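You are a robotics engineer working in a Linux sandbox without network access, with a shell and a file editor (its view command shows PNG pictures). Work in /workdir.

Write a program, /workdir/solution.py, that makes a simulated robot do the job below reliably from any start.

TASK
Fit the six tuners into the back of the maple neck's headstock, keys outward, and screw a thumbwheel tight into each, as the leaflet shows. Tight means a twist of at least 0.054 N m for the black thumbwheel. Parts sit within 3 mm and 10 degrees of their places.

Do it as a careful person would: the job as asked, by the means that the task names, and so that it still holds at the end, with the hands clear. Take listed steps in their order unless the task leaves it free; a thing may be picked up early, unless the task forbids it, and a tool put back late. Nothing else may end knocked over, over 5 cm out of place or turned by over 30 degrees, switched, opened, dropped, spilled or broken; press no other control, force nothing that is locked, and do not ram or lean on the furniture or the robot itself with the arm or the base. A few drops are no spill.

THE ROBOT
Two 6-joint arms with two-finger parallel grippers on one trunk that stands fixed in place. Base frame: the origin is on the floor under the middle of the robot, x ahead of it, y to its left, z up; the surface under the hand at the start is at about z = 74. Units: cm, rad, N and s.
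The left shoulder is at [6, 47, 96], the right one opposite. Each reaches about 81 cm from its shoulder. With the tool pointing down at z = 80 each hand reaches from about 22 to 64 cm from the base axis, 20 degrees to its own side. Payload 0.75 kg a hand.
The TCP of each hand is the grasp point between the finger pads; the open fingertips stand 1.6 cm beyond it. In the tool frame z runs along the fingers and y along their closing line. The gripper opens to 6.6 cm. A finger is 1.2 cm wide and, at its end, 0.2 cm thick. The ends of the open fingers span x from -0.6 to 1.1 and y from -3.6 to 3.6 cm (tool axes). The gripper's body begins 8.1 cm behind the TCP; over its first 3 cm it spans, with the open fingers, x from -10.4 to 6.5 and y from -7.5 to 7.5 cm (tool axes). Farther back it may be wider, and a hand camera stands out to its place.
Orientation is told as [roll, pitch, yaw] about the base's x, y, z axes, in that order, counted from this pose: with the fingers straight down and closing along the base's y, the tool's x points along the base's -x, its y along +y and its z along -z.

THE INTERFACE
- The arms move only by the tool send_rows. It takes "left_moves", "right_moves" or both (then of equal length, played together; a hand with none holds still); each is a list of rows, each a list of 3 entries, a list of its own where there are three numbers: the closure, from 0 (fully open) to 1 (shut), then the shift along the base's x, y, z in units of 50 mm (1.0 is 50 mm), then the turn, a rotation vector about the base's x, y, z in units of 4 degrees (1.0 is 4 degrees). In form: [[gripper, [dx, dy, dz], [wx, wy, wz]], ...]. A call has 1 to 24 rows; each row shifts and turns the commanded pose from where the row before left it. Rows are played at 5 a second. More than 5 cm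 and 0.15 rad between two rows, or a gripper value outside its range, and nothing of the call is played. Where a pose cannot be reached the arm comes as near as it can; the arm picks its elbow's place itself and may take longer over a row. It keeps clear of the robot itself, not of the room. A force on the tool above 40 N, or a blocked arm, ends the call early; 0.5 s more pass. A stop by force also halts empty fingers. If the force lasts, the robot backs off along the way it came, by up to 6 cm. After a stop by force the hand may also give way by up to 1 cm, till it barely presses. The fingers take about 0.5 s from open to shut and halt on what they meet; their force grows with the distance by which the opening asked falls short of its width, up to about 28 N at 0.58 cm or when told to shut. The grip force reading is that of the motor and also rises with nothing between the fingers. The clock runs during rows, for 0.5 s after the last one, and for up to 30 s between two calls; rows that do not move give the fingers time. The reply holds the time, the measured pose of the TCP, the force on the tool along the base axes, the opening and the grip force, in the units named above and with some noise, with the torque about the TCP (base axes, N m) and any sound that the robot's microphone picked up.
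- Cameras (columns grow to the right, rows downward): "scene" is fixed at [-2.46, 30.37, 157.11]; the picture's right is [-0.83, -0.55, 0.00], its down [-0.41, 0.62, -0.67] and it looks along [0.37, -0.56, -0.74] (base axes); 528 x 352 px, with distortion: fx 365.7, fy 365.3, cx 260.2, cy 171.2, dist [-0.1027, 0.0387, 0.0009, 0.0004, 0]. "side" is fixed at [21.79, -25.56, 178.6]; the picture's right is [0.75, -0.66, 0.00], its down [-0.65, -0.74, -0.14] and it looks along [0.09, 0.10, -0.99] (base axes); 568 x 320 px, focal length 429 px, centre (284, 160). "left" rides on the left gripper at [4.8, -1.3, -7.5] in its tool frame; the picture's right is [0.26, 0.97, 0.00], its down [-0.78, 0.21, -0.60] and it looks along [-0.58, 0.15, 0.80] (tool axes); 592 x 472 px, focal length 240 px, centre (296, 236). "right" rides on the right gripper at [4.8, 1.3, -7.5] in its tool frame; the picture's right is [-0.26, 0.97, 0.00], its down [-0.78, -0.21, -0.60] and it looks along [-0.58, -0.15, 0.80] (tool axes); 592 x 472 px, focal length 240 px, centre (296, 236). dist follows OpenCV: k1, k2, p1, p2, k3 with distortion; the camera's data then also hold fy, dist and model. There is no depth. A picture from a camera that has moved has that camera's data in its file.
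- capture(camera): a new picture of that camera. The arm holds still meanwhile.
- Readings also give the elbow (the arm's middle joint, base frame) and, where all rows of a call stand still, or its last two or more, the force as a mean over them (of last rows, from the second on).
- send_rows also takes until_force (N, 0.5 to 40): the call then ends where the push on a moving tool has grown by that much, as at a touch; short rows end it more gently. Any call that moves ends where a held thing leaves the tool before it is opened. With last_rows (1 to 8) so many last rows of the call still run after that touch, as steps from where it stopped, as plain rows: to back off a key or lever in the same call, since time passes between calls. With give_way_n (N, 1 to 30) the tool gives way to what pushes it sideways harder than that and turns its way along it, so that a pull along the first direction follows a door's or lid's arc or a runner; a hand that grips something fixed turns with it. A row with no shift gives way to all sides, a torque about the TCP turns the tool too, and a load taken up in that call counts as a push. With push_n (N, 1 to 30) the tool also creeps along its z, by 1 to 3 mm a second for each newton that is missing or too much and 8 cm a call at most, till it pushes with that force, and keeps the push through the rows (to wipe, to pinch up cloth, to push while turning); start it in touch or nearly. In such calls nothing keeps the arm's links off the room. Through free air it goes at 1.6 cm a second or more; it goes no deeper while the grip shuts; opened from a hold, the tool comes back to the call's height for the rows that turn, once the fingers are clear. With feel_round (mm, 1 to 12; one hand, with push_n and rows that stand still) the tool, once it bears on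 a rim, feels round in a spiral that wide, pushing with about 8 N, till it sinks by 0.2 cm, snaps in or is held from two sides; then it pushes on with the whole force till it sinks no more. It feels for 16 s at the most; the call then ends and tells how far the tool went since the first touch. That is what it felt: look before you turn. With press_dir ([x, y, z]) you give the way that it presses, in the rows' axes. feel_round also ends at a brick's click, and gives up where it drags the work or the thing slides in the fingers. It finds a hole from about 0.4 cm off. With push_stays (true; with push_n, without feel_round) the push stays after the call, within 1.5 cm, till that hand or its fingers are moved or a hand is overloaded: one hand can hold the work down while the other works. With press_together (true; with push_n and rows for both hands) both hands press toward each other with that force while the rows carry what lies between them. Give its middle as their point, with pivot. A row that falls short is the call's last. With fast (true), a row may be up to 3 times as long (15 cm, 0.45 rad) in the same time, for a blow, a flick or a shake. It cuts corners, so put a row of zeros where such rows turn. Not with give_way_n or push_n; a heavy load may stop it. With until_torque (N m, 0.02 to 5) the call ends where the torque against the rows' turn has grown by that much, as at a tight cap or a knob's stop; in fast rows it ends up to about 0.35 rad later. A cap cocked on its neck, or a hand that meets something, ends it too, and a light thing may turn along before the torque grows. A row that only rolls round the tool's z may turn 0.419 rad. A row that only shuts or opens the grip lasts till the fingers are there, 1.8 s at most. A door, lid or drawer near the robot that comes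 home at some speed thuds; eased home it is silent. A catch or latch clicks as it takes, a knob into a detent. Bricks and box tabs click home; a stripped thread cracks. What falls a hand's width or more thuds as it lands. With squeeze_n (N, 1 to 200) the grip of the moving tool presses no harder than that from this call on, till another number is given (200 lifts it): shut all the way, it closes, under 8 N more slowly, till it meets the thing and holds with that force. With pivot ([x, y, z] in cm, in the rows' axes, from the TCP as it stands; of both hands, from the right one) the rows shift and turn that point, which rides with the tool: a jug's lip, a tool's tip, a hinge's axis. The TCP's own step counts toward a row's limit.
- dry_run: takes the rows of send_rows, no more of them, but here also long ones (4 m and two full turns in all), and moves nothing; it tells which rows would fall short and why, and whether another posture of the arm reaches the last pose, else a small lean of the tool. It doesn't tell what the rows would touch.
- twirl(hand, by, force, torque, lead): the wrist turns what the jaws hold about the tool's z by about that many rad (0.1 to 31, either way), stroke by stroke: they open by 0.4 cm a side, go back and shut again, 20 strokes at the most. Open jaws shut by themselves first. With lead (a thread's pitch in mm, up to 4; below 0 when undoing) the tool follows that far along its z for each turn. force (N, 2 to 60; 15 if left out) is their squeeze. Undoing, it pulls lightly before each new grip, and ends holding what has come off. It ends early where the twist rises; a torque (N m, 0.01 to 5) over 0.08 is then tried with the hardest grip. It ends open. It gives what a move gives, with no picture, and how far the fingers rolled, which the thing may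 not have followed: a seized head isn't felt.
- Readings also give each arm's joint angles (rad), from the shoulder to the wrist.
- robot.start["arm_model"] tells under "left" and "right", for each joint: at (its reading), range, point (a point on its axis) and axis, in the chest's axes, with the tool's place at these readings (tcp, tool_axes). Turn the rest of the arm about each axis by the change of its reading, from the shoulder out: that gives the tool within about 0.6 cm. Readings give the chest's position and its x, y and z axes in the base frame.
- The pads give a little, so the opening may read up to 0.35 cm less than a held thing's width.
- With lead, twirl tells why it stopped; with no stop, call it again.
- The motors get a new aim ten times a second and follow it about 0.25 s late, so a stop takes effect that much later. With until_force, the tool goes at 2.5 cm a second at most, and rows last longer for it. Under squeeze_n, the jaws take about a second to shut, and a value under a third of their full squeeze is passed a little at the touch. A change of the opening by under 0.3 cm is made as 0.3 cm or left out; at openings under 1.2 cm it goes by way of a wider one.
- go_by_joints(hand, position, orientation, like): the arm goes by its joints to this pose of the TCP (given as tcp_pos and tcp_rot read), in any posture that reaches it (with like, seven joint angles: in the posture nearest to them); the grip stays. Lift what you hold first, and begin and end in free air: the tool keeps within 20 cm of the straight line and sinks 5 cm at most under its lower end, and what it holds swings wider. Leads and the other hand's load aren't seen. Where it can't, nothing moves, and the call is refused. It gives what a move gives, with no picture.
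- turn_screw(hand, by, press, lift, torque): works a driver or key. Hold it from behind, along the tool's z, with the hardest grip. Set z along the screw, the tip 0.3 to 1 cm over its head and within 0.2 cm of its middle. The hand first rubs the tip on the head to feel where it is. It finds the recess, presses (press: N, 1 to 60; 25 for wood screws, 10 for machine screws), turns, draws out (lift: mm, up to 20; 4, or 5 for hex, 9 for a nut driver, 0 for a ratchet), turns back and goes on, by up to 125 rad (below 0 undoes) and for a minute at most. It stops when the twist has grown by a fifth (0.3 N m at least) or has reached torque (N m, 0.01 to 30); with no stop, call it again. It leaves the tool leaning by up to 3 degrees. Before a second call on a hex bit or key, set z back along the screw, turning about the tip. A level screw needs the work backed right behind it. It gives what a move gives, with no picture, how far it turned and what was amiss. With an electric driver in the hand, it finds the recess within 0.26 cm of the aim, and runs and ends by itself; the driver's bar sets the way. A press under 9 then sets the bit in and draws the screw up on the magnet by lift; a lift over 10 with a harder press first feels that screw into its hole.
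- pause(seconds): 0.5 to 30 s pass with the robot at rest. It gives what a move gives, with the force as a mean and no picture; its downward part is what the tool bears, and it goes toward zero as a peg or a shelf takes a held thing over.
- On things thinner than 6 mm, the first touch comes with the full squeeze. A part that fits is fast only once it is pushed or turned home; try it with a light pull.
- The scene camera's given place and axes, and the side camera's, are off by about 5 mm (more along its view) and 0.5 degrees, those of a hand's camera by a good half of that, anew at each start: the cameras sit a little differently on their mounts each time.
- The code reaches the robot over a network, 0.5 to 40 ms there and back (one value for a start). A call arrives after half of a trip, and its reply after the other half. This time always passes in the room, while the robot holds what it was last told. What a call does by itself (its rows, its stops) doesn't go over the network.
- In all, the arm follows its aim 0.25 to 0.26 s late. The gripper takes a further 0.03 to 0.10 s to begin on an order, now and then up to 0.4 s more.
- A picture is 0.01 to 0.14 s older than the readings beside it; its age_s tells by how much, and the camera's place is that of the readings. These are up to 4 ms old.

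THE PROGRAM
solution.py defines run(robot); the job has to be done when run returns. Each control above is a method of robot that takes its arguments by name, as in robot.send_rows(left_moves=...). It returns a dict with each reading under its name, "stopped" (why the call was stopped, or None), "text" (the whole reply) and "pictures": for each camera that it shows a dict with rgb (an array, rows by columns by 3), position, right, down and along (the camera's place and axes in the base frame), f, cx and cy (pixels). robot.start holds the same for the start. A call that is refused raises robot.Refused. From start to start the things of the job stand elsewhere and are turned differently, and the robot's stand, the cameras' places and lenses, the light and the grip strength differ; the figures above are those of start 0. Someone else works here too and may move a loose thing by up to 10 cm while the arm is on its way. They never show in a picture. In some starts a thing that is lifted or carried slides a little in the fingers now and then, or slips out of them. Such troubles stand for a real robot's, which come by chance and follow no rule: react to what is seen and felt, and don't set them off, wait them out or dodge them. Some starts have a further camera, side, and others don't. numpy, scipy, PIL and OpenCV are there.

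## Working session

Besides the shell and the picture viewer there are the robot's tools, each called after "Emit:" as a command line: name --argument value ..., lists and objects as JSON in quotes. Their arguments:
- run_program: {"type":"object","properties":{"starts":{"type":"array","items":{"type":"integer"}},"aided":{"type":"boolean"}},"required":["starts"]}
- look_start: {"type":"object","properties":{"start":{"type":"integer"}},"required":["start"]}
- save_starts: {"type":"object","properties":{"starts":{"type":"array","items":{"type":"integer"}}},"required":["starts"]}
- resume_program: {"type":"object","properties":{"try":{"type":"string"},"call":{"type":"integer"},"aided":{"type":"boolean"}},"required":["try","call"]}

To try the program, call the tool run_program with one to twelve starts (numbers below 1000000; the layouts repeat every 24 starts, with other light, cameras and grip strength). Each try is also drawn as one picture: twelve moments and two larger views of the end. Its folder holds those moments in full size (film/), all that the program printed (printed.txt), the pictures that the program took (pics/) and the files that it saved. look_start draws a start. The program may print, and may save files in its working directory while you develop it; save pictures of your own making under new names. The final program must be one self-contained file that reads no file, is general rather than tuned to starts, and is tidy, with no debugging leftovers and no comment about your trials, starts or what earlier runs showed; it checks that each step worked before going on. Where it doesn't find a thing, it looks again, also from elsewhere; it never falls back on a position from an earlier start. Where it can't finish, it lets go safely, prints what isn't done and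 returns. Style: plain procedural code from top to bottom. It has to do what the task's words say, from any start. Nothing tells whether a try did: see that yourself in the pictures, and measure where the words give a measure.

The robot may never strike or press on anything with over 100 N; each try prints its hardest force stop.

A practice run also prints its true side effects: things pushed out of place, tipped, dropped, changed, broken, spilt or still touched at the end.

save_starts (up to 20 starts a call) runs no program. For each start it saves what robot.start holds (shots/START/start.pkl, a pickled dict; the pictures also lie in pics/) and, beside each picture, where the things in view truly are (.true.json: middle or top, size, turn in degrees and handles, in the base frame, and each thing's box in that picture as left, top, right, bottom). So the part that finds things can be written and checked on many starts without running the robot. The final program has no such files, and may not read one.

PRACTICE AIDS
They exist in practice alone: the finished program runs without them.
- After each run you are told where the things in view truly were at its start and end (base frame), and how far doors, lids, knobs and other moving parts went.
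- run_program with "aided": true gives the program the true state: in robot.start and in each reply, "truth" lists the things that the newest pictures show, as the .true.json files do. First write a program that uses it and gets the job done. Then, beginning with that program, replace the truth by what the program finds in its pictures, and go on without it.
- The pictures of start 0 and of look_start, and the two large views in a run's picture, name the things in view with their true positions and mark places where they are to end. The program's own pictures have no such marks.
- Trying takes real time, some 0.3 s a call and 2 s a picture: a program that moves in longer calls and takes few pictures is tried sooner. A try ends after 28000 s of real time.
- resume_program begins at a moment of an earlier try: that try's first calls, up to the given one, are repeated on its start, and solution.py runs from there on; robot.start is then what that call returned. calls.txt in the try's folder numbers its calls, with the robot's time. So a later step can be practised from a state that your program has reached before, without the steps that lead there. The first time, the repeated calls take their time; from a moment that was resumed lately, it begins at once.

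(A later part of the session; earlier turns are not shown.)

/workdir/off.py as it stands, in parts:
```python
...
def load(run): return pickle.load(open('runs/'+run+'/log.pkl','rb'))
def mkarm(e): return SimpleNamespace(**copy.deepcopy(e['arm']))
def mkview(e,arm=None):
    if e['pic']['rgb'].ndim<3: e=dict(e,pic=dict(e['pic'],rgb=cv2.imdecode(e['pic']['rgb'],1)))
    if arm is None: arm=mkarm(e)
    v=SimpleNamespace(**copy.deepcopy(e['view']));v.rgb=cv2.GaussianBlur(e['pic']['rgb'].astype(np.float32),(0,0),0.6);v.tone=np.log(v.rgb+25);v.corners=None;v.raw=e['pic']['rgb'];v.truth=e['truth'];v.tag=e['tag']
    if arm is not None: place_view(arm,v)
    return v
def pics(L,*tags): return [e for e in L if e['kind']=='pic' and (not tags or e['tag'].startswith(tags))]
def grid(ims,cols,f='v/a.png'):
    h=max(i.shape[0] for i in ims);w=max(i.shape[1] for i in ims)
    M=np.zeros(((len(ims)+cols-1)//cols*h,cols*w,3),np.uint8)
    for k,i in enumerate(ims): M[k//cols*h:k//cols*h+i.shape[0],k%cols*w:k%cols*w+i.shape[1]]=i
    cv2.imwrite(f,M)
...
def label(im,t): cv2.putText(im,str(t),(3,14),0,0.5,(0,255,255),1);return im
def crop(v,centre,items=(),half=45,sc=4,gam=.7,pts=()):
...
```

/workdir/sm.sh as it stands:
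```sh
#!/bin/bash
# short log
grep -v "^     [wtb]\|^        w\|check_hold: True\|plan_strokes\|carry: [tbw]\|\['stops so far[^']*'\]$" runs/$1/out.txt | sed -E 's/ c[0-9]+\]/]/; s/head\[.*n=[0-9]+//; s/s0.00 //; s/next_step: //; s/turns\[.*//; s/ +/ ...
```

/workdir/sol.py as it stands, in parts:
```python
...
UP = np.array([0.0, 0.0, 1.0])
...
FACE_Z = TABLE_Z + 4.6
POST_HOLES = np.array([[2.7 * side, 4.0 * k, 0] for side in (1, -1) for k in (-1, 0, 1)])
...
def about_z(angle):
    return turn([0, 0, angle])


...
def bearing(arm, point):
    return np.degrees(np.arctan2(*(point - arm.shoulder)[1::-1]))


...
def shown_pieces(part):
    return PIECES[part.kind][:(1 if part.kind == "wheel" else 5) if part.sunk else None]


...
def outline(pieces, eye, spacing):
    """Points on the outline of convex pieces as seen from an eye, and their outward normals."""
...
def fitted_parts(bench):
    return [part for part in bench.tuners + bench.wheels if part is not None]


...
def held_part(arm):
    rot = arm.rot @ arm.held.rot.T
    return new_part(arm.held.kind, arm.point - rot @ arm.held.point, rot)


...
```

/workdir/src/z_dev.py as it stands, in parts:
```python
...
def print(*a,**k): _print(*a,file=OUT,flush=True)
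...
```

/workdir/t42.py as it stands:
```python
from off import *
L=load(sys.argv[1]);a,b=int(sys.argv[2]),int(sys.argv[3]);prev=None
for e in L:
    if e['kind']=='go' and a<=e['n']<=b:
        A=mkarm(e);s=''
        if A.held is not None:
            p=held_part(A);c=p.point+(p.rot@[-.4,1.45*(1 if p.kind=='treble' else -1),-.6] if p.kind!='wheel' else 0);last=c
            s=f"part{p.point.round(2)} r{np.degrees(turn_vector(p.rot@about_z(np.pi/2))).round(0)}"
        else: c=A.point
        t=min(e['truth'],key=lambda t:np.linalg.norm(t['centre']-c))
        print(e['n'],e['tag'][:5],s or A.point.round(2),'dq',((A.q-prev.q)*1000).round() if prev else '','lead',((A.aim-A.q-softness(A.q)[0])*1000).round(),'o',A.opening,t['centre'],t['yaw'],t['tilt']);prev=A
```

Emit:
run_program --starts '[101,102,104,106,107,111,117,119]' --aided true

```text
start 101: the program ran to its end; ended at 2793 s after 1488 calls; force stops 2, the hardest at 40 N; side effects: none; picture: runs/031_start101/film.png
truly, at the start (base frame, cm): treble side tuner middle [43.7, 3.1, 75.3], turned -55.0 degrees; treble side tuner middle [43.1, -9.8, 76.6], turned -91.0 degrees; treble side tuner middle [43.0, -15.3, 76.6], turned -91.0 degrees; bass side tuner middle [35.8, -4.2, 76.6], turned -91.0 degrees; bass side tuner middle [35.7, -9.7, 76.6], turned -91.0 degrees; bass side tuner middle [35.7, -15.2, 76.6], turned -91.0 degrees; black thumbwheel middle [46.4, -34.8, 74.8], turned -99.0 degrees; black thumbwheel middle [28.2, -20.1, 74.8], turned 134.0 degrees; black thumbwheel middle [29.1, -31.4, 74.8], turned 58.0 degrees; black thumbwheel middle [29.2, -27.1, 74.8], turned -25.0 degrees; black thumbwheel middle [40.7, -40.3, 74.8], turned -59.0 degrees; black thumbwheel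 middle [46.9, -45.7, 74.8], turned -71.0 degrees; tuner block middle [39.4, -10.0, 75.6], turned -91.0 degrees; red tape gun middle [45.7, 19.4, 76.9], turned 2.0 degrees; thumbwheel block middle [38.3, -27.0, 74.8], turned -90.0 degrees; maple guitar neck middle [54.3, -29.2, 77.6], turned -90.0 degrees
truly, at the end (base frame, cm): treble side tuner middle [58.6, -7.9, 78.0], turned -94.0 degrees; treble side tuner middle [58.6, 0.1, 78.0], turned -94.0 degrees; treble side tuner middle [58.6, -3.9, 78.0], turned -93.0 degrees; bass side tuner middle [50.3, 0.3, 78.0], turned -94.0 degrees; bass side tuner middle [50.2, -7.8, 78.0], turned -89.0 degrees; bass side tuner middle [50.3, -3.7, 78.0], turned -94.0 degrees; black thumbwheel middle [51.7, -4.3, 80.0], turned 55.0 degrees; black thumbwheel middle [57.1, -0.2, 80.0], turned 44.0 degrees; black thumbwheel middle [57.1, -8.3, 80.0], turned 158.0 degrees; black thumbwheel middle [51.7, -0.3, 80.0], turned 41.0 degrees; black thumbwheel middle [57.1, -4.3, 80.0], turned 40.0 degrees; black thumbwheel middle [61.0, 4.0, 74.8], turned -101.0 degrees; maple guitar neck middle [54.3, -28.5, 77.6], turned -90.0 degrees; thumbwheel block middle [38.3, -27.0, 74.8], turned -90.0 degrees; brown carton right bottom flap middle [34.8, 39.0, 74.4], turned to -0.0 degrees (shut 90.0, open 0.0); brown carton back bottom flap middle [34.4, 42.5, 75.1], turned to 0.0 degrees (shut 90.0, open 0.0)
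truly, parts that move: brown carton right bottom flap turns from 90 (shut) to 0 (open) degrees: -0 at the start, -0 to -0 on the way, -0 at the end; brown carton back bottom flap turns from 90 (shut) to 0 (open) degrees: 0 at the start, 0 to 0 on the way, 0 at the end; brown carton right wall turns from 90 (shut) to 0 (open) degrees: 2 at the start, 2 to 2 on the way, 2 at the end
END MARK 333133 turns[3.8 3.8 3.7 0.  4.  3.8] 2792.7

start 102: the program ran to its end; ended at 2509 s after 1289 calls; force stops 0; side effects: none; picture: runs/031_start102/film.png
truly, at the start (base frame, cm): treble side tuner middle [44.0, -3.8, 76.6], turned -81.0 degrees; treble side tuner middle [44.9, -9.2, 76.6], turned -81.0 degrees; treble side tuner middle [45.8, -14.7, 76.6], turned -81.0 degrees; bass side tuner middle [36.1, 3.0, 75.3], turned -54.0 degrees; bass side tuner middle [37.7, -10.4, 76.6], turned -81.0 degrees; bass side tuner middle [38.6, -15.9, 76.6], turned -81.0 degrees; black thumbwheel middle [32.1, -12.1, 74.8], turned 132.0 degrees; black thumbwheel middle [44.5, -27.9, 74.8], turned -166.0 degrees; black thumbwheel middle [36.9, -37.6, 74.8], turned -46.0 degrees; black thumbwheel middle [46.3, -23.9, 74.8], turned 81.0 degrees; black thumbwheel middle [26.7, -24.8, 74.8], turned -68.0 degrees; black thumbwheel middle [45.2, -40.8, 74.8], turned -94.0 degrees; tuner block middle [41.3, -10.0, 75.6], turned -81.0 degrees; thumbwheel block middle [38.3, -27.0, 74.8], turned -90.0 degrees; red tape gun middle [45.7, 19.4, 76.9], turned 2.0 degrees; maple guitar neck middle [54.3, -29.2, 77.6], turned -90.0 degrees
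truly, at the end (base frame, cm): treble side tuner middle [58.5, -0.2, 78.0], turned -94.0 degrees; treble side tuner middle [58.5, -8.2, 78.0], turned -94.0 degrees; treble side tuner middle [58.5, -4.2, 78.0], turned -93.0 degrees; bass side tuner middle [50.1, -8.0, 78.0], turned -94.0 degrees; bass side tuner middle [50.1, -0.1, 78.0], turned -92.0 degrees; bass side tuner middle [50.1, -4.0, 78.0], turned -94.0 degrees; black thumbwheel middle [57.0, -0.6, 80.0], turned 175.0 degrees; black thumbwheel middle [57.0, -8.6, 80.0], turned -111.0 degrees; black thumbwheel middle [51.6, -4.6, 80.0], turned -110.0 degrees; black thumbwheel middle [57.0, -4.6, 80.0], turned 148.0 degrees; black thumbwheel middle [51.6, -8.6, 80.0], turned -129.0 degrees; black thumbwheel middle [51.6, -0.6, 80.0], turned -151.0 degrees; maple guitar neck middle [54.2, -28.8, 77.6], turned -90.0 degrees; thumbwheel block middle [38.3, -27.0, 74.8], turned -90.0 degrees; brown carton right bottom flap middle [34.8, 39.0, 74.4], turned to -0.0 degrees (shut 90.0, open 0.0); brown carton back bottom flap middle [34.4, 42.5, 75.1], turned to 0.0 degrees (shut 90.0, open 0.0)
truly, parts that move: brown carton right bottom flap turns from 90 (shut) to 0 (open) degrees: -0 at the start, -0 to -0 on the way, -0 at the end; brown carton back bottom flap turns from 90 (shut) to 0 (open) degrees: 0 at the start, 0 to 0 on the way, 0 at the end
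END MARK 333333 turns[4.  3.7 3.8 4.  3.9 3.7] 2508.7

start 104: the program ran to its end; ended at 2378 s after 1160 calls; force stops 0; side effects: none; picture: runs/031_start104/film.png
truly, at the start (base frame, cm): treble side tuner middle [36.4, -0.9, 76.6], turned -72.0 degrees; treble side tuner middle [38.1, -6.1, 76.6], turned -72.0 degrees; treble side tuner middle [39.9, -11.3, 76.6], turned -72.0 degrees; bass side tuner middle [29.4, -3.2, 76.6], turned -72.0 degrees; bass side tuner middle [31.1, -8.4, 76.6], turned -72.0 degrees; bass side tuner middle [36.7, -21.2, 75.3], turned -7.0 degrees; black thumbwheel middle [41.8, -19.8, 74.8], turned -151.0 degrees; black thumbwheel middle [39.2, -50.2, 74.8], turned 156.0 degrees; black thumbwheel middle [31.9, -54.2, 74.8], turned 135.0 degrees; black thumbwheel middle [27.1, -21.9, 74.8], turned 170.0 degrees; black thumbwheel middle [35.9, -44.1, 74.8], turned -82.0 degrees; black thumbwheel middle [37.9, -57.1, 74.8], turned 130.0 degrees; tuner block middle [34.7, -7.4, 75.6], turned -72.0 degrees; thumbwheel block middle [33.3, -32.0, 74.8], turned -90.0 degrees; red tape gun middle [40.7, 14.4, 76.9], turned 2.0 degrees; maple guitar neck middle [49.3, -34.2, 77.6], turned -90.0 degrees
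truly, at the end (base frame, cm): treble side tuner middle [53.5, -9.5, 78.0], turned -94.0 degrees; treble side tuner middle [53.5, -5.5, 78.0], turned -94.0 degrees; treble side tuner middle [53.5, -13.5, 78.0], turned -94.0 degrees; bass side tuner middle [45.1, -9.3, 78.0], turned -94.0 degrees; bass side tuner middle [45.2, -5.3, 78.0], turned -94.0 degrees; bass side tuner middle [45.1, -13.3, 78.0], turned -94.0 degrees; black thumbwheel middle [52.0, -5.9, 80.0], turned -126.0 degrees; black thumbwheel middle [52.0, -9.9, 80.0], turned 177.0 degrees; black thumbwheel middle [52.0, -13.9, 80.0], turned 172.0 degrees; black thumbwheel middle [46.6, -13.9, 80.0], turned 126.0 degrees; black thumbwheel middle [46.6, -9.9, 80.0], turned -83.0 degrees; black thumbwheel middle [46.6, -5.9, 80.0], turned -133.0 degrees; maple guitar neck middle [49.3, -34.1, 77.6], turned -90.0 degrees; thumbwheel block middle [33.3, -32.0, 74.8], turned -90.0 degrees; tuner leaflet middle [66.9, -23.5, 87.3], turned -88.0 degrees; brown carton back bottom flap middle [29.4, 37.5, 75.1], turned to 0.0 degrees (shut 90.0, open 0.0)
truly, parts that move: brown carton back bottom flap turns from 90 (shut) to 0 (open) degrees: 0 at the start, 0 to 0 on the way, 0 at the end; brown carton right bottom flap turns from 90 (shut) to 0 (open) degrees: -0 at the start, -0 to -0 on the way, -0 at the end
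END MARK 333333 turns[4.  3.8 3.8 4.  4.  4. ] 2377.8

start 106: the program ran to its end; ended at 2904 s after 1456 calls; force stops 1, the hardest at 40 N; side effects: none; picture: runs/031_start106/film.png
truly, at the start (base frame, cm): treble side tuner middle [40.5, 0.0, 76.6], turned -90.0 degrees; treble side tuner middle [40.5, -5.5, 76.6], turned -90.0 degrees; treble side tuner middle [35.8, -17.0, 75.3], turned 145.0 degrees; bass side tuner middle [32.4, 6.9, 75.3], turned -53.0 degrees; bass side tuner middle [33.1, -5.5, 76.6], turned -90.0 degrees; bass side tuner middle [33.1, -11.0, 76.6], turned -90.0 degrees; black thumbwheel middle [36.2, -35.9, 74.8], turned 112.0 degrees; black thumbwheel middle [29.5, -18.9, 74.8], turned 166.0 degrees; black thumbwheel middle [29.3, -23.2, 74.8], turned 97.0 degrees; black thumbwheel middle [28.1, -29.8, 74.8], turned -89.0 degrees; black thumbwheel middle [46.3, -43.6, 74.8], turned 17.0 degrees; black thumbwheel middle [46.2, -32.3, 74.8], turned -7.0 degrees; tuner block middle [36.8, -5.7, 75.6], turned -90.0 degrees; thumbwheel block middle [38.3, -27.0, 74.8], turned -90.0 degrees; maple guitar neck middle [54.3, -29.2, 77.6], turned -90.0 degrees; red tape gun middle [45.7, 19.4, 76.9], turned 2.0 degrees
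truly, at the end (base frame, cm): treble side tuner middle [58.3, 0.0, 78.0], turned -94.0 degrees; treble side tuner middle [58.4, -4.0, 78.0], turned -93.0 degrees; treble side tuner middle [58.4, -8.0, 78.0], turned -94.0 degrees; bass side tuner middle [50.0, -7.8, 78.0], turned -94.0 degrees; bass side tuner middle [50.0, -3.8, 78.0], turned -94.0 degrees; bass side tuner middle [50.0, 0.2, 78.0], turned -94.0 degrees; black thumbwheel middle [51.4, -0.4, 80.0], turned 47.0 degrees; black thumbwheel middle [56.9, -8.3, 80.0], turned -150.0 degrees; black thumbwheel middle [51.5, -4.4, 80.0], turned 119.0 degrees; black thumbwheel middle [51.5, -8.4, 80.0], turned -116.0 degrees; black thumbwheel middle [56.9, -4.3, 80.0], turned 135.0 degrees; black thumbwheel middle [56.8, -0.3, 80.0], turned 57.0 degrees; maple guitar neck middle [54.2, -28.6, 77.6], turned -90.0 degrees; thumbwheel block middle [38.3, -27.0, 74.8], turned -90.0 degrees; brown carton right bottom flap middle [34.8, 39.0, 74.4], turned to -0.0 degrees (shut 90.0, open 0.0); brown carton back bottom flap middle [34.4, 42.5, 75.1], turned to 0.0 degrees (shut 90.0, open 0.0)
truly, parts that move: brown carton right bottom flap turns from 90 (shut) to 0 (open) degrees: -0 at the start, -0 to -0 on the way, -0 at the end; brown carton back bottom flap turns from 90 (shut) to 0 (open) degrees: 0 at the start, 0 to 0 on the way, 0 at the end; brown carton right wall turns from 90 (shut) to 0 (open) degrees: 2 at the start, 2 to 2 on the way, 2 at the end
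END MARK 333333 turns[3.8 3.8 3.8 4.  3.9 3.7] 2903.9

start 107: the program ran to its end; ended at 2536 s after 1248 calls; force stops 0; side effects: none; picture: runs/031_start107/film.png
truly, at the start (base frame, cm): treble side tuner middle [40.2, -2.5, 76.6], turned -100.0 degrees; treble side tuner middle [39.3, -7.9, 76.6], turned -100.0 degrees; treble side tuner middle [38.3, -13.3, 76.6], turned -100.0 degrees; bass side tuner middle [41.9, 6.2, 75.3], turned 8.0 degrees; bass side tuner middle [32.0, -6.6, 76.6], turned -100.0 degrees; bass side tuner middle [31.1, -12.0, 76.6], turned -100.0 degrees; black thumbwheel middle [44.5, -16.8, 74.8], turned -118.0 degrees; black thumbwheel middle [46.0, -22.1, 74.8], turned -132.0 degrees; black thumbwheel middle [42.4, -41.3, 74.8], turned -20.0 degrees; black thumbwheel middle [46.5, -35.3, 74.8], turned 156.0 degrees; black thumbwheel middle [44.9, -26.8, 74.8], turned -88.0 degrees; black thumbwheel middle [30.5, -33.8, 74.8], turned 51.0 degrees; tuner block middle [35.6, -7.4, 75.6], turned -100.0 degrees; red tape gun middle [45.7, 19.4, 76.9], turned 2.0 degrees; thumbwheel block middle [38.3, -27.0, 74.8], turned -90.0 degrees; maple guitar neck middle [54.3, -29.2, 77.6], turned -90.0 degrees
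truly, at the end (base frame, cm): treble side tuner middle [58.5, -0.2, 78.0], turned -94.0 degrees; treble side tuner middle [58.5, -4.2, 78.0], turned -94.0 degrees; treble side tuner middle [58.5, -8.2, 78.0], turned -94.0 degrees; bass side tuner middle [50.1, -8.0, 78.0], turned -94.0 degrees; bass side tuner middle [50.1, 0.0, 78.0], turned -94.0 degrees; bass side tuner middle [50.1, -4.0, 78.0], turned -94.0 degrees; black thumbwheel middle [57.0, -0.5, 80.0], turned -52.0 degrees; black thumbwheel middle [57.0, -4.5, 80.0], turned -79.0 degrees; black thumbwheel middle [51.6, -0.6, 80.0], turned 54.0 degrees; black thumbwheel middle [51.6, -4.6, 80.0], turned -167.0 degrees; black thumbwheel middle [57.0, -8.5, 80.0], turned -50.0 degrees; black thumbwheel middle [51.5, -8.6, 80.0], turned 77.0 degrees; maple guitar neck middle [54.2, -28.8, 77.6], turned -90.0 degrees; thumbwheel block middle [38.3, -27.0, 74.8], turned -90.0 degrees; brown carton right bottom flap middle [34.8, 39.0, 74.4], turned to -0.0 degrees (shut 90.0, open 0.0); brown carton back bottom flap middle [34.4, 42.5, 75.1], turned to 0.0 degrees (shut 90.0, open 0.0)
truly, parts that move: brown carton right bottom flap turns from 90 (shut) to 0 (open) degrees: -0 at the start, -0 to -0 on the way, -0 at the end; brown carton back bottom flap turns from 90 (shut) to 0 (open) degrees: 0 at the start, 0 to 0 on the way, 0 at the end; brown carton right wall turns from 90 (shut) to 0 (open) degrees: 2 at the start, 2 to 2 on the way, 2 at the end
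END MARK 333333 turns[3.8 3.8 3.8 4.  3.9 3.7] 2535.7

start 111: the program ran to its end; ended at 2748 s after 1349 calls; force stops 0; side effects: none; picture: runs/031_start111/film.png
truly, at the start (base frame, cm): treble side tuner middle [37.8, 4.6, 75.3], turned 176.0 degrees; treble side tuner middle [42.3, -5.2, 76.6], turned -88.0 degrees; treble side tuner middle [42.5, -10.7, 76.6], turned -88.0 degrees; bass side tuner middle [34.8, 0.0, 76.6], turned -88.0 degrees; bass side tuner middle [35.0, -5.5, 76.6], turned -88.0 degrees; bass side tuner middle [35.2, -11.0, 76.6], turned -88.0 degrees; black thumbwheel middle [43.0, -21.3, 74.9], turned -25.0 degrees; black thumbwheel middle [40.2, -40.1, 74.8], turned 91.0 degrees; black thumbwheel middle [33.2, -38.8, 74.8], turned -100.0 degrees; black thumbwheel middle [29.4, -5.9, 74.8], turned 54.0 degrees; black thumbwheel middle [28.5, -15.2, 74.8], turned 3.0 degrees; black thumbwheel middle [30.0, -19.6, 74.8], turned -57.0 degrees; tuner block middle [38.7, -5.6, 75.6], turned -88.0 degrees; thumbwheel block middle [39.1, -28.2, 74.8], turned -111.0 degrees; red tape gun middle [45.7, 19.4, 76.9], turned 2.0 degrees; maple guitar neck middle [54.3, -29.2, 77.6], turned -90.0 degrees
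truly, at the end (base frame, cm): treble side tuner middle [58.3, -8.0, 78.0], turned -92.0 degrees; treble side tuner middle [58.3, -4.0, 78.0], turned -92.0 degrees; treble side tuner middle [58.3, 0.0, 78.0], turned -92.0 degrees; bass side tuner middle [50.0, -7.9, 78.0], turned -94.0 degrees; bass side tuner middle [50.0, -3.9, 78.0], turned -93.0 degrees; bass side tuner middle [50.0, 0.1, 78.0], turned -93.0 degrees; black thumbwheel middle [51.4, -4.4, 80.0], turned -16.0 degrees; black thumbwheel middle [51.5, -8.4, 80.0], turned 5.0 degrees; black thumbwheel middle [51.4, -0.4, 80.0], turned -2.0 degrees; black thumbwheel middle [56.8, -0.4, 80.0], turned 1.0 degrees; black thumbwheel middle [56.8, -4.4, 80.0], turned -68.0 degrees; black thumbwheel middle [56.9, -8.4, 80.0], turned -131.0 degrees; maple guitar neck middle [54.2, -28.6, 77.6], turned -90.0 degrees; thumbwheel block middle [39.1, -28.2, 74.8], turned -111.0 degrees; brown carton right bottom flap middle [34.8, 39.0, 74.4], turned to -0.0 degrees (shut 90.0, open 0.0); brown carton back bottom flap middle [34.4, 42.5, 75.1], turned to 0.0 degrees (shut 90.0, open 0.0)
truly, parts that move: brown carton right bottom flap turns from 90 (shut) to 0 (open) degrees: -0 at the start, -0 to -0 on the way, -0 at the end; brown carton back bottom flap turns from 90 (shut) to 0 (open) degrees: 0 at the start, 0 to 0 on the way, 0 at the end; brown carton right wall turns from 90 (shut) to 0 (open) degrees: 2 at the start, 2 to 2 on the way, 2 at the end
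END MARK 333333 turns[4.  3.8 3.8 4.  3.9 3.7] 2748.3

start 117: the program ran to its end; ended at 2723 s after 1339 calls; force stops 0; side effects: none; picture: runs/031_start117/film.png
truly, at the start (base frame, cm): treble side tuner middle [34.5, 6.7, 75.3], turned -112.0 degrees; treble side tuner middle [40.5, -5.5, 76.6], turned -90.0 degrees; treble side tuner middle [40.5, -11.0, 76.6], turned -90.0 degrees; bass side tuner middle [27.0, 5.2, 75.3], turned -42.0 degrees; bass side tuner middle [33.1, -5.5, 76.6], turned -90.0 degrees; bass side tuner middle [33.1, -11.0, 76.6], turned -90.0 degrees; black thumbwheel middle [31.9, -22.2, 75.5], turned -108.0 degrees; black thumbwheel middle [29.6, -41.9, 74.8], turned -147.0 degrees; black thumbwheel middle [43.8, -47.9, 74.8], turned -82.0 degrees; black thumbwheel middle [28.4, -18.1, 74.8], turned -147.0 degrees; black thumbwheel middle [45.5, -26.9, 74.8], turned 141.0 degrees; black thumbwheel middle [45.5, -43.8, 74.8], turned -52.0 degrees; tuner block middle [36.8, -5.8, 75.6], turned -90.0 degrees; red tape gun middle [45.7, 19.4, 76.9], turned 2.0 degrees; thumbwheel block middle [36.2, -24.8, 74.8], turned -90.0 degrees; maple guitar neck middle [54.3, -29.2, 77.6], turned -90.0 degrees
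truly, at the end (base frame, cm): treble side tuner middle [58.6, -8.1, 78.0], turned -94.0 degrees; treble side tuner middle [58.6, -4.1, 78.0], turned -94.0 degrees; treble side tuner middle [58.6, -0.1, 78.0], turned -94.0 degrees; bass side tuner middle [50.2, -7.9, 78.0], turned -95.0 degrees; bass side tuner middle [50.3, 0.1, 78.0], turned -94.0 degrees; bass side tuner middle [50.2, -3.9, 78.0], turned -94.0 degrees; black thumbwheel middle [51.7, -8.5, 80.0], turned 86.0 degrees; black thumbwheel middle [51.7, -4.5, 80.0], turned 139.0 degrees; black thumbwheel middle [57.1, -8.5, 80.0], turned 6.0 degrees; black thumbwheel middle [51.7, -0.5, 80.0], turned 119.0 degrees; black thumbwheel middle [57.1, -0.5, 80.0], turned -121.0 degrees; black thumbwheel middle [57.1, -4.5, 80.0], turned 74.0 degrees; maple guitar neck middle [54.3, -28.7, 77.6], turned -90.0 degrees; thumbwheel block middle [36.5, -24.1, 74.8], turned -91.0 degrees; brown carton right bottom flap middle [34.8, 39.0, 74.4], turned to -0.0 degrees (shut 90.0, open 0.0); brown carton back bottom flap middle [34.4, 42.5, 75.1], turned to 0.0 degrees (shut 90.0, open 0.0)
truly, parts that move: brown carton right bottom flap turns from 90 (shut) to 0 (open) degrees: -0 at the start, -0 to -0 on the way, -0 at the end; brown carton back bottom flap turns from 90 (shut) to 0 (open) degrees: 0 at the start, 0 to 0 on the way, 0 at the end; brown carton right wall turns from 90 (shut) to 0 (open) degrees: 2 at the start, 2 to 2 on the way, 2 at the end
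END MARK 333333 turns[3.8 3.8 3.8 3.8 3.9 4. ] 2723.3

start 119: the program ran to its end; ended at 2535 s after 1293 calls; force stops 0; side effects: none; picture: runs/031_start119/film.png
truly, at the start (base frame, cm): treble side tuner middle [44.1, -1.1, 76.6], turned -97.0 degrees; treble side tuner middle [43.5, -6.6, 76.6], turned -97.0 degrees; treble side tuner middle [42.8, -12.0, 76.6], turned -97.0 degrees; bass side tuner middle [37.9, 7.8, 75.3], turned -92.0 degrees; bass side tuner middle [36.2, -5.7, 76.6], turned -97.0 degrees; bass side tuner middle [35.5, -11.1, 76.6], turned -97.0 degrees; black thumbwheel middle [47.4, -34.2, 74.8], turned 96.0 degrees; black thumbwheel middle [46.4, -29.2, 74.8], turned 60.0 degrees; black thumbwheel middle [35.6, -42.4, 74.8], turned 54.0 degrees; black thumbwheel middle [31.4, -18.4, 74.8], turned -28.0 degrees; black thumbwheel middle [30.2, -25.2, 74.8], turned 61.0 degrees; black thumbwheel middle [38.4, -37.5, 74.8], turned -62.0 degrees; tuner block middle [39.8, -6.3, 75.6], turned -97.0 degrees; red tape gun middle [45.6, 19.4, 76.9], turned 2.0 degrees; thumbwheel block middle [38.3, -27.0, 74.8], turned -90.0 degrees; maple guitar neck middle [54.3, -29.2, 77.6], turned -90.0 degrees
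truly, at the end (base frame, cm): treble side tuner middle [58.6, -0.1, 78.0], turned -94.0 degrees; treble side tuner middle [58.6, -8.1, 78.0], turned -94.0 degrees; treble side tuner middle [58.6, -4.1, 78.0], turned -93.0 degrees; bass side tuner middle [50.3, -8.0, 78.0], turned -92.0 degrees; bass side tuner middle [50.3, 0.0, 78.0], turned -93.0 degrees; bass side tuner middle [50.3, -3.9, 78.0], turned -94.0 degrees; black thumbwheel middle [57.1, -8.5, 80.0], turned 163.0 degrees; black thumbwheel middle [57.1, -4.5, 80.0], turned 150.0 degrees; black thumbwheel middle [51.7, -4.5, 80.0], turned -151.0 degrees; black thumbwheel middle [57.1, -0.5, 80.0], turned 56.0 degrees; black thumbwheel middle [51.7, -8.5, 80.0], turned 147.0 degrees; black thumbwheel middle [51.7, -0.5, 80.0], turned 31.0 degrees; maple guitar neck middle [54.3, -28.7, 77.6], turned -90.0 degrees; thumbwheel block middle [38.3, -27.0, 74.8], turned -90.0 degrees; brown carton right bottom flap middle [34.8, 39.0, 74.4], turned to -0.0 degrees (shut 90.0, open 0.0); tuner leaflet middle [70.5, -23.3, 87.3], turned -90.0 degrees
truly, parts that move: brown carton right bottom flap turns from 90 (shut) to 0 (open) degrees: -0 at the start, -0 to -0 on the way, -0 at the end; brown carton back bottom flap turns from 90 (shut) to 0 (open) degrees: 0 at the start, 0 to 0 on the way, 0 at the end; brown carton right wall turns from 90 (shut) to 0 (open) degrees: 2 at the start, 2 to 2 on the way, 2 at the end
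END MARK 333333 turns[4.  3.8 3.8 3.9 3.9 3.7] 2534.7
```

```bash
cd /workdir; cat > an.sh <<'E'
#!/bin/bash
# anomalies only
for r in "$@"; do echo "== $r"; ./sm.sh $r ${W:-120} | grep -E "FAIL|False|None|NONE|!!|survey|plan_push|still_there|lay_down" | tail -n +2; done
E
chmod +x an.sh; ./an.sh 031_start101 031_start102 031_start104 031_start106 031_start107 031_start111 031_start117 031_start119
```

```text
== 031_start101
   [80 161s] review: 2 None => 000000
   [182 327s] lay_down: t[ 35.31 -40.91 75.25] y-6 t90 s1.00 |true[-0. -0.08 0.21] y-7 t90 => 011000
   [332 599s] still_there: False 0.08
   [332 599s] take: False w1.8 h-51 l37 s1 open2.99  => 111111
   [557 1049s] inspect: None n=4
   [594 1091s] survey: [[40.7, -10.3, 77.2], [39.7, -27.3, 75.6]] => 113111
   [1053 2108s] lay_down: w[ 44.39 -40.99 74.79] y30 t90 s1.00 |true[ 0.18 -0.05 0.11] y0 t90 => 333113
   [1232 2470s] inspect: None n=0 => 333133
   [1268 2510s] survey: [[40.9, -10.1, 77.2], [39.6, -27.1, 75.6]] => 333133
   [1305 2556s] survey: [[40.9, -10.1, 77.2], [39.6, -27.1, 75.6]] => 333133
   [1341 2602s] survey: [[40.9, -10.4, 77.2], [39.6, -27.4, 75.6]] => 333133
   [1378 2648s] survey: [[40.9, -10.1, 77.2], [39.6, -27.1, 75.6]] => 333133
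   [1414 2694s] survey: [[40.9, -10.1, 77.2], [39.6, -27.1, 75.6]] => 333133
   [1451 2740s] survey: [[40.9, -10.4, 77.2], [39.6, -27.4, 75.6]] => 333133
   [1487 2786s] survey: [[40.9, -10.1, 77.2], [39.6, -27.1, 75.6]] => 333133
== 031_start102
   [242 396s] lay_down: b[ 31.4 -42.01 75.28] y-71 t90 s1.00 |true[-0.04 0.18 0.19] y-70 t90 => 111011
   [632 1181s] insert: False off[ 0.73 0.58 -0.07] w[56.9 -7.71 80.23] y-130 t2 |true[0.08 0.07 0.27] y-106 t1
   [793 1516s] lay_down: w[ 30.23 -13.86 74.62] y-75 t49 s1.00 |true[-0.05 -0.18 0.08] y-48 t47 => 333111
== 031_start104
   [992 2035s] insert: False off[0.71 0.77 0.06] w[ 47.52 -13.31 80.36] y-180 t2 |true[ 0.23 -0.09 0.14] y129 t3
== 031_start106
   [82 136s] review: 2 None => 000000
   [106 171s] take: False w2.38 h37 l36 s3 open3.6  => 000000
   [121 196s] move_to: FAILED off[0.35 0.22 1.35]
   [135 238s] review: 2 None => 000000
   [233 400s] lay_down: t[ 29.36 -40.86 75.43] y-170 t90 s1.00 |true[0.16 0.13 0.03] y-170 t90 => 011000
   [373 630s] lay_down: b[ 30.82 -42.89 75.47] y-130 t90 s1.00 |true[ 0. -0.02 -0.02] y-128 t90 => 111011
   [445 775s] insert: False off[ 0.79 0.61 -0.29] w[57.77 -0.39 80.01] y-132 t3 |true[-0.07 0.22 0.49] y73 t11
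   [458 794s] lay_down: w[ 30.72 -41.48 74.51] y-165 t49 s1.00 |true[-0.22 0.21 0.19] y41 t47 => 111111
   [1113 2202s] insert: False off[ 0.29 0.93 -0.13] w[51.93 -3.58 80.17] y-159 t3 |true[-0.13 0.11 0.43] y124 t16
== 031_start107
   [250 402s] lay_down: b[ 30.81 -44.48 75.05] y-127 t90 s1.00 |true[-0.16 0.34 -0.09] y162 t64 => 111011
   [371 640s] move_to: FAILED off[-0.16 -0.32 -1.16]
   [372 641s] stroke: FAILED
== 031_start111
   [137 238s] lay_down: t[ 30.05 -24.51 75.78] y-170 t90 s1.00 |true[-0.1 -0.37 -0.34] y-170 t90 => 011000
   !! 618 carry 1226.9 ['stopped in row 6 (right hand): the held thing left the tool; 
   [619 1227s] check_hold: False open0.06 at[0.15 0.07 0.45] hold[0.03 0.07 0.47] z[-0.39 0. -0.92] w[ 41.04 -39.9 81.72] y
   [619 1227s] carry: None h-62 l25 s-1
   [657 1274s] survey: [[39.1, -5.9, 77.2], [39.6, -28.4, 75.6]] => 133111
   [981 1982s] lay_down: w[ 44.91 -18.75 74.59] y-105 t50 s1.00 |true[-0.08 0.04 0.11] y-16 t47 => 333113
   [1160 2371s] lay_down: w[ 43.49 -42.42 74.97] y157 t90 s1.00 |true[-0.16 0.21 -0.07] y0 t90 => 333133
== 031_start117
   [132 220s] lay_down: t[ 36.63 -37.36 75.39] y147 t90 s1.00 |true[ 0.21 -0.15 0.07] y143 t90 => 011000
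   [268 450s] lay_down: b[ 42.01 -38.12 75.39] y-173 t90 s1.00 |true[0.06 0.01 0.06] y-176 t90 => 111011
   [1076 2241s] take: False w1.8 h0 l35 s0 open3.0  => 333133
   [1083 2253s] inspect: None n=0
   [1120 2295s] survey: [[37.0, -6.2, 77.2], [36.7, -24.5, 75.6]] => 333133
   [1152 2351s] lay_down: w[ 43.23 -36.76 74.93] y92 t107 s1.00 |true[-0.12 -0.51 -0.03] y-2 t90 => 333133
== 031_start119
   [114 191s] review: 1 None => 001000
   [282 460s] lay_down: b[ 43.13 -44.1 75.25] y-86 t90 s1.00 |true[ 0.03 -0.01 0.21] y-84 t90 => 111011
```

```bash
cd /workdir; ./sm.sh 031_start101 150 | sed -n '/^ *\[9[0-9][0-9] /,/1232/p' | head -n 40; grep -a "stop" runs/031_start101/calls.txt | head; grep -a "stop" runs/031_start106/calls.txt | head -n 3; head -n 3 runs/031_start101/calls.txt | cut -c1-200
```

```text
   [900 1769s] take: True w1.8 h-32 l28 s-0 open1.79 w[ 30.58 -27.13 76.19] y149 t2 |true[-0.01 -0.21 0.11] y-25 t5
   [911 1783s] insert: True off[ 0.04 0.09 -0.16] w[53.11 -0.68 80.14] y-140 t0 |true[-0.13 -0.07 0.16] y46 t1
   [921 1794s] review: 5 b*[53.03 -0.68 78.67] y-90 t0 s0.69 |true[-0. 0.03 -0.07] y-89 t0 => 333112
   [991 1973s] review: 5 b*[53.18 -0.51 78.68] y-91 t1 s0.67 |true[ 0.04 0.03 -0.1 ] y-91 t0 => 333112
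   [1025 2061s] review: 5 b*[53.04 -0.5 78.63] y-94 t0 s0.64 |true[-0.04 0.04 -0.03] y-94 t0 => 333113
   [1031 2075s] inspect: w[ 40.86 -37.11 74.69] y179 t177 s0.80 |true[-0.09 -0.04 0.11] y-41 t180 n=2
   [1044 2094s] take: True w1.8 h-92 l32 flip s0 open1.77 w[ 41.01 -36.98 76.27] y89 t176 |true[ 0.06 -0.06 0.13] y-40 t179
   [1053 2108s] lay_down: w[ 44.39 -40.99 74.79] y30 t90 s1.00 |true[ 0.18 -0.05 0.11] y0 t90 => 333113
   [1060 2122s] inspect: w[ 44.6 -41.07 74.87] y-102 t88 s0.76 |true[-0.02 0.03 0.03] y0 t90 n=2
   [1068 2136s] take: True w1.8 h-91 l33 flip s-0 open1.77 w[ 44.8 -41. 76.44] y-108 t88 |true[-0.02 0.05 0.06] y-1 t88
   [1075 2148s] insert: True off[0.05 0.15 0. ] w[53.16 -4.4 80.3 ] y-90 t0 |true[-0.09 -0.05 -0. ] y61 t1
   [1084 2161s] review: 4 b*[53.1 -4.43 78.6 ] y-89 t0 s0.74 |true[-0.07 -0.01 0. ] y-89 t0 => 333123
   [1172 2350s] review: 4 b*[53.2 -4.37 78.62] y-92 t1 s0.73 |true[ 0.03 -0. -0.04] y-91 t0 => 333123
   [1225 2457s] review: 4 b*[53.15 -4.39 78.61] y-95 t1 s0.72 |true[ 0.03 0.02 -0.02] y-94 t0 => 333133
   [1232 2470s] inspect: None n=0 => 333133
1 2.2 s send_rows
2 3.0 s go_by_joints
3 6.9 s send_rows
```

```bash
cd /workdir; cat > t70.py <<'E'
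# wheel insertions: offsets before/after
from off import *
import glob
for f in sorted(glob.glob(f'runs/{sys.argv[1]}*/log.pkl')):
    L=pickle.load(open(f,'rb'));d=[e for e in L if e['kind']=='mark'][0]['d'];o=[]
    P=[e for e in L if e['kind']=='pic']
    L=[e for e in L if e['kind']=='go']
    for k in range(1,len(L)-1):
        if L[k]['tag']=='insert' and L[k]['arm']['held'].kind=='wheel' and L[k+1]['tag']!='insert' and L[k-1]['tag']=='insert':
            A,B=mkarm(L[k-1]),mkarm(L[k]);a,b=held_part(A),held_part(B)
            bench=[e for e in P if e['n']<=L[k]['n']][-1]['bench'];h=min(range(6),key=lambda h:np.linalg.norm(bench.tuners[h].point-a.point));s=bench.tuners[h].point
            T=L[k-1]['truth'];tw=min((t for t in T if t['name'].startswith('black')),key=lambda t:np.linalg.norm(t['centre']+d-a.point))
            n=[t for t in T if 'neck' in t['name']]
            hp=np.array(n[0]['centre'])+[0,24.2,0]+POST_HOLES[h] if n else np.full(3,np.nan)
            X=about_z(np.radians(bearing(A,A.point)));m=(b.point-a.point)@X
            o.append(f"{L[k]['n']}:h{h} l{np.degrees(np.arccos(-A.rot[2,2])):.0f} true({tw['centre'][0]-hp[0]:.1f},{tw['centre'][1]-hp[1]:.1f}) r{m[0]:.2f} s{m[1]:.2f} z{b.point[2]-FACE_Z:.1f}{' FEEL' if L[k+1]['tag'].startswith('feel') else ''}")
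    print(f[5:-8],' | '.join(o))
E
python3 t70.py 031
```

```text
031_start101 362:h2 l37 true(0.2,0.5) r0.15 s-0.13 z2.2 FEEL | 397:h2 l38 true(-0.0,0.2) r-0.04 s-0.14 z1.6 | 614:h1 l28 true(-0.1,0.1) r0.09 s-0.20 z1.6 | 768:h0 l21 true(-0.1,0.1) r-0.01 s-0.08 z1.5 | 911:h5 l28 true(-0.1,-0.3) r0.20 s0.06 z1.5 | 1075:h4 l51 true(0.0,0.0) r0.15 s0.03 z1.7
031_start102 309:h2 l32 true(0.1,0.1) r0.17 s0.02 z2.0 FEEL | 462:h1 l29 true(0.0,0.2) r-0.02 s-0.13 z1.6 | 631:h0 l18 true(0.2,0.1) r0.31 s0.02 z2.2 FEEL | 641:h0 l19 true(-0.0,0.1) r0.02 s-0.07 z1.6 | 818:h5 l39 true(0.1,-0.0) r0.15 s0.03 z1.6 | 962:h4 l17 true(0.1,0.2) r-0.07 s-0.06 z1.7 | 1128:h3 l14 true(0.1,0.1) r0.09 s0.01 z1.7
031_start104 279:h2 l14 true(-0.1,0.1) r0.07 s-0.11 z1.6 | 428:h1 l11 true(-0.0,0.1) r0.15 s-0.04 z1.6 | 565:h0 l5 true(-0.0,0.1) r-0.05 s-0.03 z1.6 | 712:h5 l9 true(nan,nan) r0.02 s0.02 z1.6 | 852:h4 l1 true(0.1,0.0) r0.08 s0.05 z1.6 | 991:h3 l6 true(0.2,-0.1) r0.43 s-0.10 z2.3 FEEL | 1001:h3 l10 true(0.0,-0.1) r0.10 s-0.02 z1.6
031_start106 444:h2 l34 true(-0.0,0.5) r0.10 s-0.04 z2.1 FEEL | 482:h2 l40 true(-0.1,0.3) r0.05 s-0.26 z1.6 | 649:h1 l28 true(0.1,0.1) r0.17 s-0.01 z1.7 | 804:h0 l18 true(-0.1,0.2) r0.11 s-0.14 z1.5 | 958:h5 l22 true(-0.3,-0.2) r0.32 s-0.14 z1.5 | 1112:h4 l17 true(-0.2,0.3) r0.33 s-0.07 z2.2 FEEL | 1127:h4 l33 true(-0.3,0.2) r0.42 s-0.19 z2.0 FEEL | 1292:h3 l17 true(-0.2,0.2) r0.05 s-0.22 z1.5
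031_start107 314:h2 l33 true(-0.1,0.0) r0.15 s-0.04 z1.6 | 483:h1 l29 true(0.2,0.1) r0.12 s0.05 z1.6 | 634:h0 l19 true(0.0,0.1) r0.22 s-0.07 z1.9 | 786:h5 l22 true(0.1,0.1) r0.01 s0.02 z1.7 | 931:h4 l19 true(0.0,0.1) r-0.01 s0.00 z1.6 | 1097:h3 l9 true(-0.2,-0.1) r0.28 s-0.05 z1.6
031_start111 314:h2 l29 true(-0.0,0.1) r0.04 s-0.05 z1.6 | 475:h1 l27 true(-0.1,0.1) r0.03 s-0.02 z1.6 | 679:h0 l22 true(0.0,0.1) r0.09 s-0.06 z1.7 | 836:h5 l22 true(0.0,0.1) r0.16 s-0.00 z1.6 | 1002:h4 l37 true(-0.1,0.0) r0.20 s-0.01 z1.6 | 1187:h3 l56 true(-0.1,0.3) r0.02 s-0.16 z1.5
031_start117 329:h2 l32 true(0.1,0.1) r0.07 s-0.04 z1.8 | 491:h1 l27 true(-0.1,0.0) r0.06 s0.07 z1.6 | 643:h0 l18 true(-0.0,0.0) r-0.04 s-0.04 z1.6 | 784:h5 l25 true(nan,nan) r0.06 s-0.13 z1.7 | 935:h4 l20 true(-0.1,0.2) r0.08 s-0.12 z1.7 | 1179:h3 l47 true(-0.2,0.0) r0.18 s-0.05 z1.6
031_start119 339:h2 l31 true(0.0,0.1) r0.08 s0.03 z1.6 | 501:h1 l27 true(0.1,0.1) r-0.16 s0.07 z1.6 | 655:h0 l19 true(0.3,0.1) r-0.09 s0.05 z1.5 | 809:h5 l20 true(0.1,0.1) r-0.04 s-0.07 z1.5 | 970:h4 l15 true(0.1,0.1) r-0.04 s-0.02 z1.5 | 1130:h3 l12 true(0.0,0.1) r-0.04 s-0.06 z1.5
```

```bash
cd /workdir; sh_() { awk -v a=$2 -v b=$3 '{n=substr($1,2)+0} n>=a&&n<=b&&/^\[/' runs/$1/out.txt | sed -E 's/ c[0-9]+\]/]/; s/s0.00 //; s/ +/ /g; s/open.*z\[[^]]*\]//' | cut -c1-${4:-170}; }; sh_ 031_start101 345 410; echo; sh_ 031_start106 432 446; grep -h "review: 2 " runs/031_start106/out.txt | sed -E 's/ +/ /g' | cut -c1-190 | head -n 4; cat > lg.sh <<'E'
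#!/bin/bash
awk -v a=$2 -v b=$3 '{n=substr($1,2)+0} n>=a&&n<=b&&/^\[/' runs/$1/out.txt | sed -E 's/ c[0-9]+\]/]/; s/s0.00 //; s/ +/ /g; s/open.*z\[[^]]*\]//; s/turns\[.*//; s/head\[.*n=[0-9]+//' | cut -c1-${4:-150}
E
chmod +x lg.sh
```

```text
[350 627s] take: True w1.8 h-70 l38 s0 open1.77 w[ 48.56 -45.84 76.26] y110 t3 |true[ 0.01 -0. -0.16] y-70 t1
[351 627s] check_hold: True  w[ 48.5 -45.77 76.06] y110 t1 |true[ 0.08 -0.08 0.04] y-70 t1
[354 635s] check_hold: True  w[58.6 -0.67 81.74] y-140 t2 |true[-0.03 0.03 0.06] y40 t1
[354 635s] carry: w*[58.62 -0.75 80.3 ] y-140 t0 hole2 h41 l38 s1
[363 662s] feel_for_hole: w[59.19 -0.4 80.12] y-139 t2 |true[0.18 0.26 0.28] y40 t24
[363 662s] insert: True off[ 0.57 0.35 -0.18] w[59.19 -0.4 80.12] y-139 t2 |true[0.18 0.26 0.28] y40 t24
[373 674s] review: 2 head[55.66 -5.05] true[array([55.68, -5.15])] n=5 t*[58.48 -0.98 78.57] y-91 t3 s0.52 |true[-0.07 -0.07 -0.01] y-92 t0
[373 674s] next_step: MARK 111111 turns[0 0 0 0 0 0]
[379 687s] inspect: w[ 29.58 -20.14 74.79] y-2 t2 s0.78 |true[ 0.1 -0.11 0.01] y134 t0 n=6
[386 702s] take: True w1.8 h138 l42 s0 open1.77 w[ 29.97 -20.08 76.3 ] y-41 t2 |true[ 0.01 -0.16 -0. ] y135 t0
[387 702s] check_hold: True  w[ 29.99 -20.08 76.27] y-42 t2 |true[-0.01 -0.16 0.03] y135 t0
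[389 708s] check_hold: True  w[58.35 -0.85 81.59] y-130 t2 |true[0.03 0.01 0.11] y47 t2
[389 708s] carry: w*[58.48 -0.98 80.3 ] y-130 t0 hole2 h50 l40 s-1
[397 717s] insert: True off[ 0.01 -0.04 -0.09] w[58.49 -1.02 80.21] y-130 t0 |true[-0.02 -0.03 0.09] y47 t1
[406 728s] review: 2 head[55.66 -5.05] true[array([55.68, -5.15])] n=5 t*[58.47 -1.05 78.68] y-91 t0 s0.58 |true[-0.04 0.02 -0.09] y-92 t0
[406 728s] next_step: MARK 112111 turns[0 0 0 0 0 0]
[406 728s] plan_strokes: l45 [76.27 6.27]

[433 743s] take: True w1.8 h-33 l34 s-2 open1.78 w[ 46.4 -32.1 76.12] y150 t2 |true[-0.1 0.03 -0.02] y-6 t1
[434 743s] check_hold: True  w[ 46.38 -32.07 76.04] y150 t2 |true[-0.08 -0.01 0.06] y-6 t1
[436 748s] check_hold: True  w[56.89 -0.89 81.84] y-129 t2 |true[-0.1 0.12 0.16] y75 t1
[436 748s] carry: w*[56.98 -1. 80.3 ] y-130 t0 hole2 h50 l34 s-0
[445 775s] feel_for_hole: w[57.77 -0.39 80.01] y-132 t3 |true[-0.07 0.22 0.49] y73 t11
[445 775s] insert: False off[ 0.79 0.61 -0.29] w[57.77 -0.39 80.01] y-132 t3 |true[-0.07 0.22 0.49] y73 t11
[82 136s c1] review: 2 head[54.4 -5.07] true[array([54.3 , -5.07])] n=12 None
[135 238s c1] review: 2 head[54.4 -5.07] true[array([54.4 , -5.07])] n=12 None
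[176 299s c1] review: 2 head[54.4 -5.07] true[array([54.3 , -5.07])] n=11 t*[57.05 -0.98 78.69] y-93 t1 s0.69 |true[ 0.07 0.08 -0.1 ] y-93 t0
[491 845s c2] review: 2 head[54.32 -5.1 ] true[array([54.3 , -5.17])] n=5 t*[57.07 -1.09 78.63] y-91 t2 s0.58 |true[ 0.06 0.04 -0.08] y-91 t0
```

```bash
cd /workdir; python3 t42.py 031_start106 436 446 | cut -c1-150; cat > t71.py <<'E'
from off import *
ims=[]
for run,ns in (('031_start106',(436,1106,1107,1108)),('031_start101',(354,)),('031_start104',(985,986,987)),('031_start102',(624,625,626))):
    L=load(run)
    for e in pics(L,'check_hold'):
        if e['n'] in ns:
            v=mkview(e);A=mkarm(e);P=[]
            for p in [held_part(A)]+fitted_parts(e['bench']):
                pts,_=outline(shown_pieces(p),(v.position-p.point)@p.rot,0.2);P.append(p.point+pts@p.rot.T)
            ims.append(label(crop(v,held_part(A).point-1.5*UP,half=100,sc=2,pts=P),f"{run} {e['n']}"))
grid(ims[:6],3)
E
python3 t71.py
```

```text
437 inser part[56.78 -1.15 80.8 ] r[ -0.   0. -40.] dq  lead [ -1.   4. -20.  -4.  11.   8.] o 1.78 [56.6, -0.9, 80.9] 74.0 1
438 inser part[56.83 -1.14 80.84] r[ -0.   0. -40.] dq [ 0. -0.  1. -3. -3.  6.] lead [  2.   4. -29.  -8.   9.   3.] o 1.78 [56.7, -0.9, 81.0] 74.0 1
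439 inser part[56.95 -1.13 80.89] r[ -0.  -0. -40.] dq [  1.   3.  -7. -10.   2.   3.] lead [  1.   1. -29.   1.   7.  -0.] o 1.78 [56.7, -0.9, 81.0] 
440 inser part[57.12 -0.85 81.62] r[  1.  -0. -40.] dq [ -1.  -2. -17.  12.  10.  -2.] lead [ -1.   3. -18.  -2.   6.   2.] o 1.78 [56.9, -0.6, 81.8] 
441 inser part[57.17 -0.8  81.55] r[  1.  -0. -40.] dq [  1.  -0.   4.  -1. -10.   0.] lead [ 2.  3. -6. -7.  4.  1.] o 1.78 [57.0, -0.6, 81.7] 74.0 1
442 inser part[57.01 -1.02 81.4 ] r[ -0.  -0. -40.] dq [  2.   1.  -2. -14.  16.  10.] lead [ 1.  2.  5.  5. -6. -9.] o 1.78 [56.8, -0.8, 81.6] 74.0 1
443 inser part[57.14 -0.84 81.51] r[  1.  -0. -40.] dq [ -2.   0.   1.  14. -12. -20.] lead [ -2.   2.  14.   3. -10.  -1.] o 1.78 [56.9, -0.6, 81.7] 
444 inser part[57.25 -0.81 80.67] r[  1.  -0. -40.] dq [ -2.   9.  14.  11. -33.  -4.] lead [ 0. 12.  0. -7.  8.  9.] o 1.78 [57.0, -0.6, 80.9] 74.0 1
445 feel_ part[57.77 -0.39 80.01] r[  3.  -1. -42.] dq [  3.  18.   1.  -8. -54.  31.] lead [ -3.  -6.  -1.   1.  63. -22.] o 1.78 [57.6, -0.1, 80.5] 
446 next_ part[57.66 -0.53 81.07] r[  2.  -1. -41.] dq [ -2. -16. -10.   2.  38. -11.] lead [  2.  -9.  -2. -10.  -3.  22.] o 1.78 [57.5, -0.3, 81.5] 
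```

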